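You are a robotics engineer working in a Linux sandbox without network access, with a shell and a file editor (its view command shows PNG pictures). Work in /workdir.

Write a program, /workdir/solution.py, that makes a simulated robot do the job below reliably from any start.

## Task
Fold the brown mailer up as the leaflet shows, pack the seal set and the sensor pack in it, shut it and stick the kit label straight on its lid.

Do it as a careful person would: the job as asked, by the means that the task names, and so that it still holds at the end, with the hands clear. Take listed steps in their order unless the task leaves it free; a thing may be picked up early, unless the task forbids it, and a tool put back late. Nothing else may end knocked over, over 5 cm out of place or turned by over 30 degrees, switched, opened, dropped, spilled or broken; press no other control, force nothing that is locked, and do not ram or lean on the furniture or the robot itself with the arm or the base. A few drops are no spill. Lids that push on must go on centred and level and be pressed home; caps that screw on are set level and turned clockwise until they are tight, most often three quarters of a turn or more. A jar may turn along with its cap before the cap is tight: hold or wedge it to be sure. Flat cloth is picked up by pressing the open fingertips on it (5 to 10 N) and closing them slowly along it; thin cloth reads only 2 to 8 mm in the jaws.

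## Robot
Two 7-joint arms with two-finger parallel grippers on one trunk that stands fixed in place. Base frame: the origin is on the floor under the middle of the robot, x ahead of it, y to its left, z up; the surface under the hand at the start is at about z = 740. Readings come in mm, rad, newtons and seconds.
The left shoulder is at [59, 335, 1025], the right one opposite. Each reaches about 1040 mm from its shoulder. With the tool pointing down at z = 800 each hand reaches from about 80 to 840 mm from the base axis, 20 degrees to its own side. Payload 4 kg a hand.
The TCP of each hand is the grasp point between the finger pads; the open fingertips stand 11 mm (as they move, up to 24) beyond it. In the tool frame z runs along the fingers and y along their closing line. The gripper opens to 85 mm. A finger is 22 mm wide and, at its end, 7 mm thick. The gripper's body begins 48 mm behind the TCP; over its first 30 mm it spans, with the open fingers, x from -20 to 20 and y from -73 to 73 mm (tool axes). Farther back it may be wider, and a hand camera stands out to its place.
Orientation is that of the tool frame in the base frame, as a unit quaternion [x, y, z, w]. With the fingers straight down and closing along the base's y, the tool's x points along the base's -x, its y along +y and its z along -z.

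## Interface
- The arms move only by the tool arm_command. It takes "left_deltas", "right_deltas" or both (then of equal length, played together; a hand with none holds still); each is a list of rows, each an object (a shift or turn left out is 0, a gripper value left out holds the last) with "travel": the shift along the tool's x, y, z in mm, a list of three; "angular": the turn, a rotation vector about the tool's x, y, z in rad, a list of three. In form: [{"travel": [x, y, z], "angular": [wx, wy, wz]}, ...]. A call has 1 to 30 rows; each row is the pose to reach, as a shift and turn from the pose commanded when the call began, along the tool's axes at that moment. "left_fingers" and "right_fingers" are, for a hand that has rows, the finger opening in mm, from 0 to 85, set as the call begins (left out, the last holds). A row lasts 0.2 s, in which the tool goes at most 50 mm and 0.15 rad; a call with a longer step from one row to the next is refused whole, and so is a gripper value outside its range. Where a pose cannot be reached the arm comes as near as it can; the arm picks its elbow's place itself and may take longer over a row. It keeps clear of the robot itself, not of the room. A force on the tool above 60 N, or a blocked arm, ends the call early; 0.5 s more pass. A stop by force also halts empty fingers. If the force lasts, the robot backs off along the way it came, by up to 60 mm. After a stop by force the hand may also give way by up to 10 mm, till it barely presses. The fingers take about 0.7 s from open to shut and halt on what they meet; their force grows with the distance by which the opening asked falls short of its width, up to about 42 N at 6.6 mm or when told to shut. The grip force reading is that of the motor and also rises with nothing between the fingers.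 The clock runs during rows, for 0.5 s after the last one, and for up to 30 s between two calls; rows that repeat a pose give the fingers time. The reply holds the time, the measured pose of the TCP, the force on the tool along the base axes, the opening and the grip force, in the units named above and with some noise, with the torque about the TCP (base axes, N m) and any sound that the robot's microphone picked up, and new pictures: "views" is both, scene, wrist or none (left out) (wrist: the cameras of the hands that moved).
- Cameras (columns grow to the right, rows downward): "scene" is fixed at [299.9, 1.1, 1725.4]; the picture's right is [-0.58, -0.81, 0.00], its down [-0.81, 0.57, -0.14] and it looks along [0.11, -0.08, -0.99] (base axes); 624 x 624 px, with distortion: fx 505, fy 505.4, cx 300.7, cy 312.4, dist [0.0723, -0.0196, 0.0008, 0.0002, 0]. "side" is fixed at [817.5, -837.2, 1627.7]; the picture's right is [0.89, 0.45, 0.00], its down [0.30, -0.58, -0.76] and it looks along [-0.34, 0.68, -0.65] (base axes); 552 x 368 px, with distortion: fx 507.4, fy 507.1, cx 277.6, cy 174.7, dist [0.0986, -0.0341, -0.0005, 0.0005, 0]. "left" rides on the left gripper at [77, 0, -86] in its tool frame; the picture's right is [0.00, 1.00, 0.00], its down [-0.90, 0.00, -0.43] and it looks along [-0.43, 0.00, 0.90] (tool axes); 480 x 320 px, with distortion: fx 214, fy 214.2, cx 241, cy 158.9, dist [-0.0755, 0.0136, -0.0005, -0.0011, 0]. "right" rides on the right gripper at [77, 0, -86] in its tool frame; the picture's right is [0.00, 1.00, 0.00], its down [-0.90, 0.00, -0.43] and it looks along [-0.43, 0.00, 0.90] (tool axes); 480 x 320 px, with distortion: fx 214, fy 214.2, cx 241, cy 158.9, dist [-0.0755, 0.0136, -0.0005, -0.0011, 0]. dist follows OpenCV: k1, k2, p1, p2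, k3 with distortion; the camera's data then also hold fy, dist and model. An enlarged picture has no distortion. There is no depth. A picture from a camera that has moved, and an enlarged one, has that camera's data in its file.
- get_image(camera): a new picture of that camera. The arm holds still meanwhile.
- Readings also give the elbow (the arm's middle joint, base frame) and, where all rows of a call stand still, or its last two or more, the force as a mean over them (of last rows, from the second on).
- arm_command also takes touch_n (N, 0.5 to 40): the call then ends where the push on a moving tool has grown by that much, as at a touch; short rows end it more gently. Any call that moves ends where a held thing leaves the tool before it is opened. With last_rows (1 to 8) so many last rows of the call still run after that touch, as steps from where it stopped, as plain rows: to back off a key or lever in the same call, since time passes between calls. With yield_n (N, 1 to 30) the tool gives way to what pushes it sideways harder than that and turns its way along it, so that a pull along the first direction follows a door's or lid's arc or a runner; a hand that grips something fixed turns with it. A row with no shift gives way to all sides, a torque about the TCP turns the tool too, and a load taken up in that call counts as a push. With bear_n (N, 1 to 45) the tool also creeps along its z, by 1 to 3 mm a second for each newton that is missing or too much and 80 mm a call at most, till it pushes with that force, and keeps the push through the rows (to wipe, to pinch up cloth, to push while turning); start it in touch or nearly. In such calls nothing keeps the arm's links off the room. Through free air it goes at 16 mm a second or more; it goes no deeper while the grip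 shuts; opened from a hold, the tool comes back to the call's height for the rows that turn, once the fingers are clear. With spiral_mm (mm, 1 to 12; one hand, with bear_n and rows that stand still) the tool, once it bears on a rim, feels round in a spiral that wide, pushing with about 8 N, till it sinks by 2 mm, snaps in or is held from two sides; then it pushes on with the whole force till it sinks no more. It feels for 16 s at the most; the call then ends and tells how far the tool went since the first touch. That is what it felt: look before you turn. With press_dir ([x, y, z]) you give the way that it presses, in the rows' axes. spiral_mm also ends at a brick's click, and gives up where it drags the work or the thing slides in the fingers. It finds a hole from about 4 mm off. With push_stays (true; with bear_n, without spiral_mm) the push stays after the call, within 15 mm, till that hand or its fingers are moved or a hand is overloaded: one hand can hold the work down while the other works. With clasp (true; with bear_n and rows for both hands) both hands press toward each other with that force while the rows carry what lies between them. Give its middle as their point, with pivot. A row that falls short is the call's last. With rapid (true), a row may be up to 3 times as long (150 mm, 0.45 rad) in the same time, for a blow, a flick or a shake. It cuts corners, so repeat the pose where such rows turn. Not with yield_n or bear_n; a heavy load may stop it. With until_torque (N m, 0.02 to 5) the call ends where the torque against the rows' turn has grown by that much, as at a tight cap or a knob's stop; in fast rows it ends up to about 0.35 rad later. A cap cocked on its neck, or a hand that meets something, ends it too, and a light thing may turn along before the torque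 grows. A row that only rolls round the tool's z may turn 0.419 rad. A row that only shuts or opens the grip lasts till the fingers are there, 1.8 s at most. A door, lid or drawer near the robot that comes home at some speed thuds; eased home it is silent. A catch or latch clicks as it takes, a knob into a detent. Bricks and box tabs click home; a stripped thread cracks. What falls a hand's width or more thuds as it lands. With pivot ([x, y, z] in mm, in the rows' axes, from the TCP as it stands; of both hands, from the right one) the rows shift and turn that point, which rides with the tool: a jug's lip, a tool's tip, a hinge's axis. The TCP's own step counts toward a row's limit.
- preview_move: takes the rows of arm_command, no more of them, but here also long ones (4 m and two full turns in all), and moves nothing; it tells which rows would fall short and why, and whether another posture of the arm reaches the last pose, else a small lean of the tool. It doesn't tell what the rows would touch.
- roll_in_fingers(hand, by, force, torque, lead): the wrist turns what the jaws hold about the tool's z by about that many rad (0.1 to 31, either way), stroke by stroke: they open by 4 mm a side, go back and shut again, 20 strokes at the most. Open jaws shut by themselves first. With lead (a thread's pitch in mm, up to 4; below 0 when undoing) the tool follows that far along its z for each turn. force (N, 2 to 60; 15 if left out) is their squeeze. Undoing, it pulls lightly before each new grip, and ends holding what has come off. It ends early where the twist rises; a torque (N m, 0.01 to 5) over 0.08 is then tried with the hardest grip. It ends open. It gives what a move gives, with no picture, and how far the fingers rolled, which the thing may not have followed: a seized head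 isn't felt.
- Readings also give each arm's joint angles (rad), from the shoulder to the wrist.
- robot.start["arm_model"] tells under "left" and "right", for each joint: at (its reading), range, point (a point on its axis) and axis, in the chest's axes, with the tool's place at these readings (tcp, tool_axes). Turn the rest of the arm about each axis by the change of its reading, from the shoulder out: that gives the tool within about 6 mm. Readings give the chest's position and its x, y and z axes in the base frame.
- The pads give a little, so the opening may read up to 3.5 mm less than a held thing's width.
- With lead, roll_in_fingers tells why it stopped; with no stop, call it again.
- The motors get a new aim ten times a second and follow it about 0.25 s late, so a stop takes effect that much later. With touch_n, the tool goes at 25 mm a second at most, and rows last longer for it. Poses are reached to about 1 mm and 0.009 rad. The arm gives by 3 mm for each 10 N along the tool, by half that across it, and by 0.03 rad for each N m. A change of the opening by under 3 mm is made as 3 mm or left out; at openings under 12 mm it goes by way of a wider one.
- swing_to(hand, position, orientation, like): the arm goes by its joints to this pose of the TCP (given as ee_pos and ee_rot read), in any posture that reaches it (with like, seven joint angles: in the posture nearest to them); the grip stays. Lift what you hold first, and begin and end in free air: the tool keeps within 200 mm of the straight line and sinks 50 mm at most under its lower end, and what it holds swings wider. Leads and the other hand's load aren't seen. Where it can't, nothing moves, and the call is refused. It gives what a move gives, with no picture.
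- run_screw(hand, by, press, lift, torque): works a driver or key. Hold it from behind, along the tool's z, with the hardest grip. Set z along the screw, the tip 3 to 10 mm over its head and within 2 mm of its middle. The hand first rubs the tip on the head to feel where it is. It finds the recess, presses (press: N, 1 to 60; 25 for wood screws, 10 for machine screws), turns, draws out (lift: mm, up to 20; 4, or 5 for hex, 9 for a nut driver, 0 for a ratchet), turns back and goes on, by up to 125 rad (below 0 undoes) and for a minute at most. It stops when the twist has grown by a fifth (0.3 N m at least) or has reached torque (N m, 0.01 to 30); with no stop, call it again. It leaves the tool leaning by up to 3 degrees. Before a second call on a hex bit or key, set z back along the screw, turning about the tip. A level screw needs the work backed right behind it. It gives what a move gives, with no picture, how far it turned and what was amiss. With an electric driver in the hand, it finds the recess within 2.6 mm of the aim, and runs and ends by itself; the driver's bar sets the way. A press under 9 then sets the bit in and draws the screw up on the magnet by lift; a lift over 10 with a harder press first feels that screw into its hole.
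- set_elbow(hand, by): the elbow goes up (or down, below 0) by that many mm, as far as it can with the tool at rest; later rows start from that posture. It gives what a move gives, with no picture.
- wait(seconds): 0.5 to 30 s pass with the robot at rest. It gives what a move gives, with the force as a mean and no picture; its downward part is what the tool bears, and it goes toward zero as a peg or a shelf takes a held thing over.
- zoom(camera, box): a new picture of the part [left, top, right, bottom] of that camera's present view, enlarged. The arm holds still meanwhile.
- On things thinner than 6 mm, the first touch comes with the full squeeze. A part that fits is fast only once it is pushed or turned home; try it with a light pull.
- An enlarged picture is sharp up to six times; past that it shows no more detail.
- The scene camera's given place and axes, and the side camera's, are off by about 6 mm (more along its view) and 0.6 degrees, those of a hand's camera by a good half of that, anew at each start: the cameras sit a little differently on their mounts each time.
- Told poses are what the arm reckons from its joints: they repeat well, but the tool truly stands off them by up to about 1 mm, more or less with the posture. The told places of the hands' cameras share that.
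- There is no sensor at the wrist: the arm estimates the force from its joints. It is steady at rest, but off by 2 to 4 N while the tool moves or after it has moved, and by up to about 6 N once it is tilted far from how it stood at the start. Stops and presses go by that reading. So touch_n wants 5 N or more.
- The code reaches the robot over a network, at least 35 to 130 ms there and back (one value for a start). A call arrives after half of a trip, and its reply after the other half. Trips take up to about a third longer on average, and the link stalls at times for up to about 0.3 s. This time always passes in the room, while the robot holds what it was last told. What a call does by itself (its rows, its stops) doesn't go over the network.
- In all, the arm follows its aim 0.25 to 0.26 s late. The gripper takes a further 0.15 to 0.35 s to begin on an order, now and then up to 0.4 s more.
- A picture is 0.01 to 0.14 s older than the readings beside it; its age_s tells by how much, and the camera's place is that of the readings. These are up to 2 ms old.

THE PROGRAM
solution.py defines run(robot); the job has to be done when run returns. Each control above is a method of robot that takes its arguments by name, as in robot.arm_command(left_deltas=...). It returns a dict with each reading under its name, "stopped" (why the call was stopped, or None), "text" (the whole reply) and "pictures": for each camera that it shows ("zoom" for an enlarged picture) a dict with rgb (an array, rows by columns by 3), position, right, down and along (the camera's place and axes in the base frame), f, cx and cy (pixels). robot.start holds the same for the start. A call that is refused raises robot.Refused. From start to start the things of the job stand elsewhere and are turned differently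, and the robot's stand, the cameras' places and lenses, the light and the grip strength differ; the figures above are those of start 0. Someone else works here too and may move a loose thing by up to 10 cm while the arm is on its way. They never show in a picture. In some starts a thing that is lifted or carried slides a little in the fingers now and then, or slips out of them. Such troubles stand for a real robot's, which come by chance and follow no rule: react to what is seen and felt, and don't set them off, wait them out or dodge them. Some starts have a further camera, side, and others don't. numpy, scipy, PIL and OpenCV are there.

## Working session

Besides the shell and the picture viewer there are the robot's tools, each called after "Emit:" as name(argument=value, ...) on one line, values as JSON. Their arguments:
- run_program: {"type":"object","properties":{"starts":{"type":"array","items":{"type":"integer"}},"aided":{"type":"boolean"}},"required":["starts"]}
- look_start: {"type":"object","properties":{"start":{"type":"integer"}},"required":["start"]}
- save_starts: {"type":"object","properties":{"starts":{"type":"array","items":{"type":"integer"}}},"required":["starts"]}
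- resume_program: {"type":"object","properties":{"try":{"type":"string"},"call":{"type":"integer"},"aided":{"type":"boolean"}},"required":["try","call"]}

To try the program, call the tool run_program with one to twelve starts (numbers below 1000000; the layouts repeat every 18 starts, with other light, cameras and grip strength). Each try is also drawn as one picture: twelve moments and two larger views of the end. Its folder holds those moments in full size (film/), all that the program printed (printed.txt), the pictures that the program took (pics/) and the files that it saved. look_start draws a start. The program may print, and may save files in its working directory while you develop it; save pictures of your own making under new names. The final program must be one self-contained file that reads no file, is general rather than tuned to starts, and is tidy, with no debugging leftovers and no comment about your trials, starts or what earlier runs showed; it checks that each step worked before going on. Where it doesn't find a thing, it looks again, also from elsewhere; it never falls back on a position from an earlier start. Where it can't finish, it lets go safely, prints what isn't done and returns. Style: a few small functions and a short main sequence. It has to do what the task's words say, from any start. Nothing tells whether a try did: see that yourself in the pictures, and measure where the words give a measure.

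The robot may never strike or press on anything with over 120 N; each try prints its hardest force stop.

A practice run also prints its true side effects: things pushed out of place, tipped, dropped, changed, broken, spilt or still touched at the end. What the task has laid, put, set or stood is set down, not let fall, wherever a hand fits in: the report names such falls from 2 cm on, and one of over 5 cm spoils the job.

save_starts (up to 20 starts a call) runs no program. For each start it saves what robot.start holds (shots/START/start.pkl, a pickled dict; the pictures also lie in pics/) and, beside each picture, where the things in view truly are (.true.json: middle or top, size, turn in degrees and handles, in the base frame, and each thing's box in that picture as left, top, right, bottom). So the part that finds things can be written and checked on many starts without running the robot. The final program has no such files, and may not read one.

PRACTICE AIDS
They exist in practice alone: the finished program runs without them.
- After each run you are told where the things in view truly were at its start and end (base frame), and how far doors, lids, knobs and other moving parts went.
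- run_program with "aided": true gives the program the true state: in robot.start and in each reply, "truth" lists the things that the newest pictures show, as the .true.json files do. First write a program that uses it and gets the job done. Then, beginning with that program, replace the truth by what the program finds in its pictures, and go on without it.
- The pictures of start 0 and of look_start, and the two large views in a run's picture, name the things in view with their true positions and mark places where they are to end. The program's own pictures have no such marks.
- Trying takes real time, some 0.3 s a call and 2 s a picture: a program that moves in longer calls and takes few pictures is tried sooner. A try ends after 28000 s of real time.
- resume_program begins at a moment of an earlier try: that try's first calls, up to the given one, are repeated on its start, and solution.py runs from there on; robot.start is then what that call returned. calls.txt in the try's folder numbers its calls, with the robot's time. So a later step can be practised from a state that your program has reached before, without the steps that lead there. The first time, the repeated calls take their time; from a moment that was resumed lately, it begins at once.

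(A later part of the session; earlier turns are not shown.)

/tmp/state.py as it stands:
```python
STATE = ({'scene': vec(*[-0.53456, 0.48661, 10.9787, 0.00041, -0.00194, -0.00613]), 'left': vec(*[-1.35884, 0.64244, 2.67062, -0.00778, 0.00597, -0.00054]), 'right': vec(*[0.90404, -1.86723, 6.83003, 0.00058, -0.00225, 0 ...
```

View /workdir/tmp/a.png

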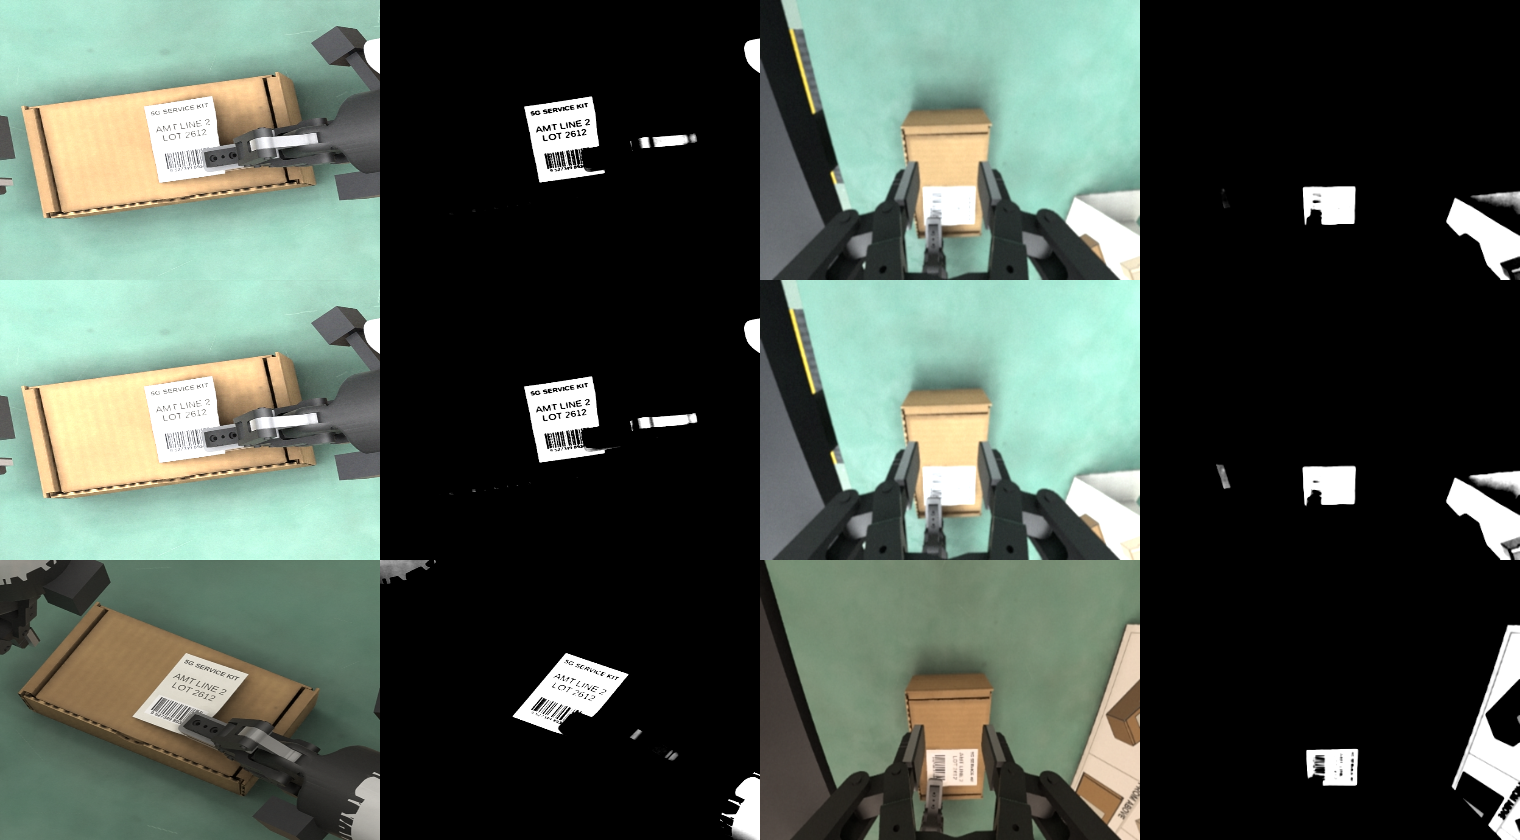

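```bash
cd /workdir/dev; ls; ls p; wc -l p/*.py; cat mk.sh; cat st.sh
```

```text
c1.py
c2.py
c3.py
c4.py
cal.py
core.py
crit.py
dbg.py
dry.py
e1.py
e2.py
e3.py
e4.py
e5.py
e6.py
e7.py
ed.py
ends.py
expo.py
f1.py
fdbg.py
feas.py
fk.py
fold.py
fstat.py
fsum.py
geom.py
kin.py
lab.py
lay.py
lg.sh
lib0.py
lookstat.py
m1.py
m10.py
m11.py
m12.py
m13.py
m14.py
m2.py
m3.py
m4.py
m5.py
m6.py
m7.py
m8.py
m9.py
mk.sh
off.py
p
p_before_tidy
p_run079
p_run089
pk.py
plan.py
sheet.py
shut.py
shut_old.py
spy.py
st.sh
stress.py
sweep.py
t1.py
t2.py
t3.py
tones.py
a_core.py
b_shapes.py
c_view.py
d_arms.py
e_room.py
f_walls.py
g_pack.py
h_lid.py
i_label.py
z_run.py
  111 p/a_core.py
   69 p/b_shapes.py
  244 p/c_view.py
  139 p/d_arms.py
  178 p/e_room.py
  268 p/f_walls.py
   84 p/g_pack.py
  118 p/h_lid.py
   93 p/i_label.py
   29 p/z_run.py
 1333 total
#!/bin/bash
cat "$@" > /workdir/solution.py
#!/bin/bash
# st.sh RUN CALL main.py : build a resumable solution with the saved state
python3 - "$@" <<'P' > /tmp/state.py
import pickle,sys,glob
e,f,folds=pickle.load(open(glob.glob(f'/workdir/runs/{sys.argv[1]}/st{sys.argv[2]}.pkl')[0],'rb'))
print('STATE = ({'+', '.join(f'{k!r}: vec(*{[round(float(x),5) for x in v]})' for k,v in e.items())+'}, '+repr(tuple(round(float(x),1) for x in f))+', '+repr({k:round(float(v),1) for k,v in folds.items()})+')')
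P
cd /workdir/dev; ./mk.sh p/*.py spy.py /tmp/state.py $3
```

```bash
cd /workdir/dev; cat p/a_core.py p/b_shapes.py p/c_view.py
```

```text
"""Folds the brown mailer, packs the seal set and the sensor pack, shuts it and sticks the kit label on.

Lengths are in mm and angles in degrees. The mailer's frame has its origin under the middle of
the base panel, u to the right, v toward the lid and z up.
"""
import re
from contextlib import suppress

import cv2
import numpy as np
from scipy.ndimage import distance_transform_edt
from scipy.optimize import least_squares
from scipy.spatial.transform import Rotation

TABLE = 740.0
CARD = 2.8
LEFT, RIGHT = -1, 1
NAME = {LEFT: "left", RIGHT: "right"}
U, V, UP = np.eye(3)


class Failed(Exception):
    """A step could not be done."""


class Bumped(Failed):
    """A hand ran into something."""


# ---------------------------------------------------------------- geometry

def vec(*parts):
    return np.array(parts, float)


def sin(degrees):
    return np.sin(np.radians(degrees))


def cos(degrees):
    return np.cos(np.radians(degrees))


def wrap(degrees, period=360):
    """The same angle, within half a period of zero."""
    return (degrees + period / 2) % period - period / 2


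def turn(axis, degrees):
    return Rotation.from_rotvec(axis * np.radians(degrees)).as_matrix()


def steps(first, last, step):
    """Even steps, none longer than step, with both ends."""
    return np.linspace(first, last, int(np.ceil(abs(last - first) / step)) + 1)


def arc(hinge, outward, radius, angle):
    """A point that has swung up about a level hinge."""
    return hinge + radius * (outward * cos(angle) + UP * sin(angle))


def finger_reach(opening):
    """How far the fingertips stand beyond the TCP."""
    return np.sqrt(57.5 ** 2 - (opening / 2 - 5.5) ** 2) - 33


def attitude(side, heading=0, out=0, back=0):
    """Tool axes for a hand that points down. heading turns the camera from the lid's side
    outward; out and back lean the wrist outward and toward the lid."""
    down = np.array([V, U, -UP]).T
    return turn(U, -back) @ turn(V, side * out) @ turn(UP, -side * heading) @ down


def lowest(tool, opening=0):
    """How far the lowest corner of the fingertips is under their middle."""
    return 11 * abs(tool[2, 0]) + (opening / 2 + 7) * abs(tool[2, 1])


class Frame:
    """A frame on the table: x, y and the direction of its u axis."""

    def __init__(self, x, y, yaw=-90):
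        self.x, self.y, self.yaw = x, y, yaw
        self.origin = vec(x, y, TABLE)
        self.axes = turn(UP, yaw)

    def world(self, points):
        return self.origin + np.asarray(points, float) @ self.axes.T

    def local(self, points):
        return (np.asarray(points, float) - self.origin) @ self.axes

    def shifted(self, by, turned=0):
        return Frame(*self.world(by)[:2], self.yaw + turned)

    def distance(self, other):
        return np.hypot(self.x - other.x, self.y - other.y)

    def pose(self, point, tool, opening=0, finger=None):
        """The TCP pose that puts the middle of the fingertips at a point or, with a direction
        given as finger, the inner tip edge of the finger on that side."""
        offset = vec(0, 0, finger_reach(opening))
        if finger is not None:
            offset[1] = np.sign(tool[:, 1] @ finger) * opening / 2
        return self.world(point - tool @ offset), self.axes @ tool


MIDDLE = Frame(480, 0)


# ---------------------------------------------------------------- shapes of the things

def rectangle(half_width, length, first=0):
    return [(-half_width, first), (half_width, first), (half_width, length), (-half_width, length)]


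def slab(outline, bottom, top):
    """The corners of a convex body with an outline in u and v."""
    return np.array([(u, v, z) for u, v in outline for z in (bottom, top)], float)


EAR = [(2, 0), (2, 42.5), (6, 46.5), (38, 46.5), (53, 21), (54.5, 0)]
WING = [(0.5, 0), (6.5, 16), (13, 25), (20.5, 32), (37, 43.5), (45, 47.5), (74.5, 47.5), (92, 0)]
TUCK = [(-72, 0), (72, 0), (72, 30), (65, 44), (50, 50), (-50, 50), (-65, 44), (-72, 30)]

# name: (parent, direction from the parent, distance of the crease, outline along and from the crease)
PANELS = {"front": ("base", -V, 51.5, rectangle(85, 56)),
          "back": ("base", V, 51.5, rectangle(85, 57)),
          "lid": ("back", V, 57, rectangle(77, 99.7)),
          "tuck": ("lid", V, 99.7, TUCK)}
for way, word in NAME.items():
    PANELS.update({f"{word} front ear": ("front", way * U, 85, EAR),
                   f"{word} back ear": ("back", way * U, 85, EAR),
                   f"{word} wing": ("lid", way * U, 77, WING),
                   f"{word} outer": ("base", way * U, 88, rectangle(52.5, 57)),
                   f"{word} top": (f"{word} outer", V, 57, rectangle(48, 7)),
                   f"{word} inner": (f"{word} top", V, 7, [(-48, 0), (48, 0), (45.5, 54.5), (-45.5, 54.5)])})


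def locked_sides(folds):
    return [folds.get(f"{name} inner", 0) > 90 for name in NAME.values()]


def mailer_shape(folds):
    """The mailer's panels as convex bodies, with its creases folded by these angles."""
    placed = {"base": (UP * CARD / 2, np.eye(3))}
    bodies = [slab(rectangle(88, 51.5, -51.5), 0, 56 if all(locked_sides(folds)) else CARD)]
    for name, (parent, outward, distance, outline) in PANELS.items():
        origin, axes = placed[parent]
        c, s = cos(folds.get(name, 0)), sin(folds.get(name, 0))
        origin = origin + axes @ outward * distance
        axes = axes @ np.array([abs(outward[[1, 0, 2]]), c * outward + s * UP, c * UP - s * outward]).T
        placed[name] = origin, axes
        bodies.append(origin + slab(outline, -CARD / 2, CARD / 2) @ axes.T)
    return bodies


class Thing:
    """A thing to find: its kind of surface, the colour that marks it, the least part of it that shows
    as that kind, the most of its rim that may, and convex bodies. The first body is the thing itself,
    long along v; the others are joined to it."""

    def __init__(self, name, kind, mark, fill, spill, *bodies):
        self.name, self.kind, self.mark, self.fill, self.spill, self.bodies = name, kind, mark, fill, spill, bodies
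        self.width = np.ptp(bodies[0][:, 0])
        self.top = bodies[0][:, 2].max()


SEAL_SET = Thing("seal set", "pack", "blue", 0.45, 0.35, slab(rectangle(25, 35, -35), 0, 16))
SENSOR_PACK = Thing("sensor pack", "pack", "yellow", 0.45, 0.35, slab(rectangle(20, 40, -40), 0, 17))
LABEL = Thing("kit label", "white", "white", 0.7, 0.04, slab(rectangle(26, 36, -36), 75, 75),
              slab(rectangle(33, 70, 3.5), 74, 74), slab(rectangle(29, 155, 80), 74, 100))
HELD_LABEL = Thing("kit label", "white", "white", 0.5, 0.3,
                   vec((-25, -36, 58), (-25, 36, 58), (25, 36, 74), (25, -36, 74)))
STUCK_LABEL = Thing("kit label", "white", "white", 0.5, 0.3, slab(rectangle(26, 36, -36), 59, 59))
DISPENSER = slab(rectangle(45, 170, -38), 0, 0)



# ---------------------------------------------------------------- seeing

def ramp(value, zero, one):
    """A soft threshold."""
    return np.clip((value - zero) / (one - zero), 0, 1)


def sort_colours(rgb):
    """How much each pixel looks like each kind of surface, judged against the table's green."""
    red, green, blue = cv2.split(np.log(cv2.GaussianBlur(rgb.astype(np.float32), (0, 0), 0.7) + 3))
    table = (red - green < -0.12) & (blue - green < 0.05) & (green > 3.7)
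    if not table.any():
        raise Failed("the table is not in view")
    warm, cool, light = (tone - np.median(tone[table]) for tone in (red - green, blue - green, green))
    glare = ramp(np.minimum(red, blue), 5.35, 5.5)
    blue, pale = ramp(cool - warm, 0.15, 0.45), ramp(light, 0.15, 0.3) * ramp(warm, 0.08, 0.16)
    white = ramp(warm, 0.08, 0.16) * ramp(warm - cool, 0.45, 0.3) * ramp(light, 0.1, 0.35)
    yellow = ramp(cool, -0.15, -0.3) * ramp(warm + cool, 0.1, -0.02) * ramp(light, -1.2, -0.8)
    brown = ramp(warm - cool, 0.27, 0.45) * (1 - yellow)
    return {"table": ramp(warm, 0.22, 0.1) * ramp(abs(cool), 0.25, 0.12) * ramp(light, -0.75, -0.5) * (1 - glare),
            "card": brown * ramp(light, -1.6, -1.3) * ramp(light, 0.4, 0.25), "white": np.maximum(white, glare),
            "pack": np.max([blue, yellow, pale, glare], 0), "blue": blue, "yellow": yellow}


def project(picture, rays):
    """The column and row at which each ray, in the camera's axes, shows in a picture."""
    x, y = np.moveaxis(rays[..., :2] / np.maximum(rays[..., 2:], 1), -1, 0)
    k1, k2, p1, p2, k3 = picture.get("dist", np.zeros(5))
    r2 = np.minimum(x * x + y * y, 3)
    bend = 1 + r2 * (k1 + r2 * (k2 + r2 * k3))
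    column = picture["cx"] + picture["f"] * (x * bend + 2 * p1 * x * y + p2 * (r2 + 2 * x * x))
    row = picture["cy"] + picture.get("fy", picture["f"]) * (y * bend + 2 * p2 * x * y + p1 * (r2 + 2 * y * y))
    return np.float32(column), np.float32(row)


class View:
    """A picture laid out flat, as seen from above, on a level square of this radius about a point."""

    def __init__(self, picture, eye, axes, centre, radius, cell):
        self.eye, self.axes, self.level, self.cell = eye, axes, centre[2], cell
        ticks = np.arange(-radius, radius, cell)
        self.corner = centre[:2] - radius
        grid = centre + np.dstack([*np.meshgrid(ticks, ticks), np.zeros((len(ticks),) * 2)])
        maps = project(picture, (grid - eye) @ axes)
        self.seen = {kind: cv2.remap(share, *maps, cv2.INTER_LINEAR)
                     for kind, share in sort_colours(picture["rgb"]).items()}
        self.shown = cv2.remap(np.ones(picture["rgb"].shape[:2], np.float32), *maps, cv2.INTER_LINEAR)

    def contrast(self, kind):
        """Positive on that kind of surface, negative on what it may lie on and zero on the rest."""
        return self.seen[kind] - self.seen["table"] - (kind != "card") * self.seen["card"]

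    def outlines(self, frame, bodies):
        """The outline of each convex body in the view, in x and y."""
        for body in bodies:
            rays = frame.world(body) - self.eye
            flat = self.eye[:2] + rays[:, :2] * (self.level - self.eye[2]) / rays[:, 2:]
            yield flat[cv2.convexHull(flat.astype(np.float32), returnPoints=False)[:, 0]]

    def paint(self, frame, bodies):
        """A mask of where a thing shows."""
        mask = np.zeros_like(self.seen["table"])
        for outline in self.outlines(frame, bodies):
            cv2.fillConvexPoly(mask, np.int32((outline - self.corner) / self.cell * 16), 1, shift=4)
        return mask

    def cover(self, frame, bodies, margin):
        """A mask of where a thing shows, with a margin round it."""
        return distance_transform_edt(self.paint(frame, bodies) == 0) * self.cell <= margin

    def share(self, kind, frame, bodies):
        """The part of a thing's outline, as far as it is in view, that is filled with that kind of surface."""
        mask = self.paint(frame, bodies) * self.shown
        return (self.seen[kind] * mask).sum() / max(mask.sum(), 1)

    def search(self, kind, mark, bodies, yaws):
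        """Where in the view, close to its mark's colour, a thing stands out best from a rim round it."""
        middle = self.corner + len(self.seen["table"]) * self.cell / 2
        shrink = lambda image: cv2.resize(image, None, fx=1 / 2, fy=1 / 2, interpolation=cv2.INTER_AREA)
        near = distance_transform_edt(self.seen[mark] < 0.5) * self.cell < 30
        contrast, best = shrink(near * (self.contrast(kind) + (kind != mark) * self.seen[mark])), (-np.inf, None)
        disc = cv2.getStructuringElement(cv2.MORPH_ELLIPSE, (int(10 / self.cell) * 2 + 1,) * 2)
        for yaw in yaws:
            mask = self.paint(Frame(*middle, yaw), bodies)
            pattern = shrink(2 * mask - cv2.dilate(mask, disc))
            x, y, width, height = cv2.boundingRect(np.uint8(pattern != 0))
            scores = cv2.matchTemplate(contrast, pattern[y:y + height, x:x + width], cv2.TM_CCORR)
            _, score, _, at = cv2.minMaxLoc(scores)
            if score > best[0]:
                best = score, Frame(*(middle + (vec(*at) - (x, y)) * 2 * self.cell), yaw)
        return best[1]

    def edges(self, kind, frame, bodies, within):
        """Points near a thing's outline at which its surface borders on the background."""
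        contrast, near = self.contrast(kind), np.ones((int(3 / self.cell) * 2 + 3,) * 2)
        mask = np.uint8(contrast > 0.05)
        border = (mask > cv2.erode(mask, np.ones((2, 2)))) | (mask < cv2.dilate(mask, np.ones((2, 2))))
        border &= (cv2.dilate(contrast, near) > 0.6) & (cv2.erode(contrast, near) < -0.6)
        points = self.corner + (np.argwhere(border)[:, ::-1] - 0.5) * self.cell
        points = points[::len(points) // 600 + 1]
        return points[abs(self.gaps(points, frame, bodies)) < within]

    def gaps(self, points, frame, bodies):
        """How far each point lies outside a thing's outline."""
        gaps = []
        for outline in self.outlines(frame, bodies):
            normals = (np.roll(outline, -1, 0) - outline) @ [[0, -1], [1, 0]]
            normals /= np.linalg.norm(normals, axis=1, keepdims=True) + 1e-9
            gaps.append((points @ normals.T - (outline * normals).sum(1)).max(1))
        return np.min(gaps, 0)


def solve(misses, spreads, tolerances=(4, 1)):
    """The small changes, each about as wide as its spread, that best explain the misses (mm)."""
    changes = np.zeros(len(spreads))
    for tolerance in tolerances:
        def residuals(trial):
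            miss = misses(trial * spreads) / tolerance
            return np.r_[0.5 * np.sign(miss) * np.sqrt(np.log1p(miss ** 2)), trial]
        changes = least_squares(residuals, changes, ftol=1e-4, max_nfev=12).x
    return changes * spreads


def fit(views, kind, frame, shape, count=0):
    """Lays a thing's outline on the edges seen. shape gives its bodies for count changes of angle."""
    edges = [view.edges(kind, frame, shape(np.zeros(count)), 10) for view in views]

    def misses(changes):
        moved, bodies = frame.shifted(changes[:3] * (1, 1, 0), changes[2]), shape(changes[3:])
        return np.concatenate([view.gaps(points, moved, bodies) for view, points in zip(views, edges)])
    changes = solve(misses, np.r_[10, 10, 5, [5] * count])
    return frame.shifted(changes[:3] * (1, 1, 0), changes[2]), changes[3:]


class Eyes:
    """Takes pictures, knowing how each camera sits off its given place."""

    def __init__(self, robot):
        self.robot = robot
        self.errors = {camera: np.zeros(6) for camera in ("scene", *NAME.values())}

    def mount(self, picture, error):
        """The camera's true place and axes."""
        axes = np.array([picture[axis] for axis in ("right", "down", "along")]).T
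        return picture["position"] + axes @ error[:3], axes @ Rotation.from_rotvec(error[3:6]).as_matrix()

    def take(self, camera, centre=None, radius=None):
        """A picture; the scene camera's is enlarged if a part of the table is named."""
        if camera != "scene" or centre is None:
            return dict(self.robot.get_image(camera=camera)["pictures"][camera], camera=camera)
        whole = self.robot.start["pictures"]["scene"]
        eye, axes = self.mount(whole, self.errors[camera])
        right, down, along = (centre - eye) @ axes
        corners = (vec(right, down) + [[-radius], [radius]]) * whole["f"] / along + (whole["cx"], whole["cy"])
        box = np.clip(corners, 0, whole["rgb"].shape[1::-1]).astype(int).ravel().tolist()
        if min(box[2] - box[0], box[3] - box[1]) < 20:
            return self.take(camera)
        return dict(self.robot.zoom(camera=camera, box=box)["pictures"]["zoom"], camera=camera)

    def lay(self, picture, centre, radius):
        return View(picture, *self.mount(picture, self.errors[picture["camera"]]), centre, radius, radius / 260)

    def calibrate(self, pictures, box):
        """Learns the cameras' errors from pictures of the flat mailer taken from several sides.
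        Tells whether the cameras then agree on it."""
        blank, cameras = mailer_shape({}), list(self.errors)
        views, edges = [self.lay(picture, box.world(60 * V), 260) for picture in pictures], []
        for picture, view in zip(pictures, views):
            rough = self.lay(picture, box.origin, 390).search("card", "card", blank, [box.yaw])
            edges.append(view.edges("card", fit([view], "card", rough, lambda _: blank)[0], blank, 5))

        def misses(changes):
            frame, found = box.shifted(changes[:3] * (1, 1, 0), changes[2]), []
            for picture, view, points in zip(pictures, views, edges):
                error = changes[3:].reshape(3, 7)[cameras.index(picture["camera"])]
                eye, axes = self.mount(picture, error)
                rays = (np.c_[points, [TABLE] * len(points)] - view.eye) @ view.axes @ axes.T
                flat = eye[:2] + rays[:, :2] * (TABLE - eye[2]) / rays[:, 2:]
                found.append(view.gaps(flat, frame, blank) - error[6])
            return np.concatenate(found)
        hand = [2.5] * 3 + [0.004] * 3 + [0.5]
        changes = solve(misses, np.r_[20, 20, 3, 6, 6, 12, [0.008] * 3, 0.5, hand, hand], (16, 4, 1))
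        self.errors = dict(zip(cameras, changes[3:].reshape(3, 7)[:, :6]))
        owners, good = np.repeat([one["camera"] for one in pictures], list(map(len, edges))), abs(misses(changes)) < 2
        return all(good[owners == camera].sum() > max(0.75 * (owners == camera).sum(), 100) for camera in cameras)

    def find(self, thing, pictures, near, radius):
        """Where a pack or the label is, by the picture that shows it best, or None."""
        found, level = [(0, None)], thing.top * UP
        for picture in pictures:
            wide = self.lay(picture, near.world(level), radius)
            place = wide.search(thing.kind, thing.mark, thing.bodies, range(-175, 0, 5))
            view = self.lay(picture, place.world(level), 130)
            place = fit([view], thing.kind, place, lambda _: thing.bodies[:2])[0]
            rim = view.cover(place, thing.bodies[:1], 12) & ~view.cover(place, thing.bodies, 4)
            table, card, spilt = (view.seen[kind][rim].mean() for kind in ("table", "card", thing.kind))
            filled, marked = (view.share(kind, place, thing.bodies) for kind in (thing.kind, thing.mark))
            if filled > thing.fill and marked > 0.03 and spilt < thing.spill and table + card > 0.5:
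                x, y = (view.edges(thing.kind, place, thing.bodies[:1], 2.5) - place.origin[:2]).T
                found.append((len(np.unique(np.degrees(np.arctan2(y, x)) // 10)) / 36, place))
        outline_seen, place = max(found, key=lambda one: one[0])
        return place if outline_seen > 0.3 else None


class Mailer:
    """What is known of the mailer: its frame, the angles of its creases and the half to pack next."""

    def __init__(self, eyes, frame):
        self.eyes, self.frame, self.folds, self.free_half = eyes, frame, {}, RIGHT

    def expect(self, angle, *creases):
        self.folds.update(dict.fromkeys(creases, angle))

    def scan(self, views, crease):
        """The angle of a crease at which the outline covers most card and least table."""
        def score(angle):
            bodies = mailer_shape({**self.folds, crease: angle})
            covered = sum((view.paint(self.frame, bodies) * view.contrast("card")).sum() for view in views)
            return covered - 3 * abs(angle - self.folds.get(crease, 0))
        self.folds[crease] = max(range(-40 if crease == "lid" else 0, 125, 5), key=score)

    def look(self, *doubtful, hands=(), held=False):
        """Finds the mailer anew, and the angles of the doubtful creases. Returns its frame.
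        A mailer that is held can't have gone far and isn't searched for."""
        for _ in range(3):
            before, centre = self.frame, self.frame.world(45 * V)
            pictures = [self.eyes.take(camera, centre, 260) for camera in ["scene"] + [NAME[side] for side in hands]]
            wide = self.eyes.lay(pictures[0], before.origin, 390)
            views = [self.eyes.lay(picture, centre, 260) for picture in pictures]
            for _ in range(1 + bool(doubtful)):
                if not held:
                    self.frame = wide.search("card", "card", mailer_shape(self.folds), before.yaw + steps(-45, 45, 3))
                for crease in doubtful:
                    self.scan(views, crease)
            if self.frame.distance(before) < 40:
                break
        springy = {"lid"} if any(locked_sides(self.folds)) else {"front", "back", "lid"}
        loose = sorted({*doubtful} | springy & {*self.folds})
        refolded = lambda by: {**self.folds, **{crease: self.folds[crease] + b for crease, b in zip(loose, by)}}
        self.frame, by = fit(views, "card", self.frame, lambda by: mailer_shape(refolded(by)), len(loose))
        self.folds = refolded(by)
        return self.frame
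```

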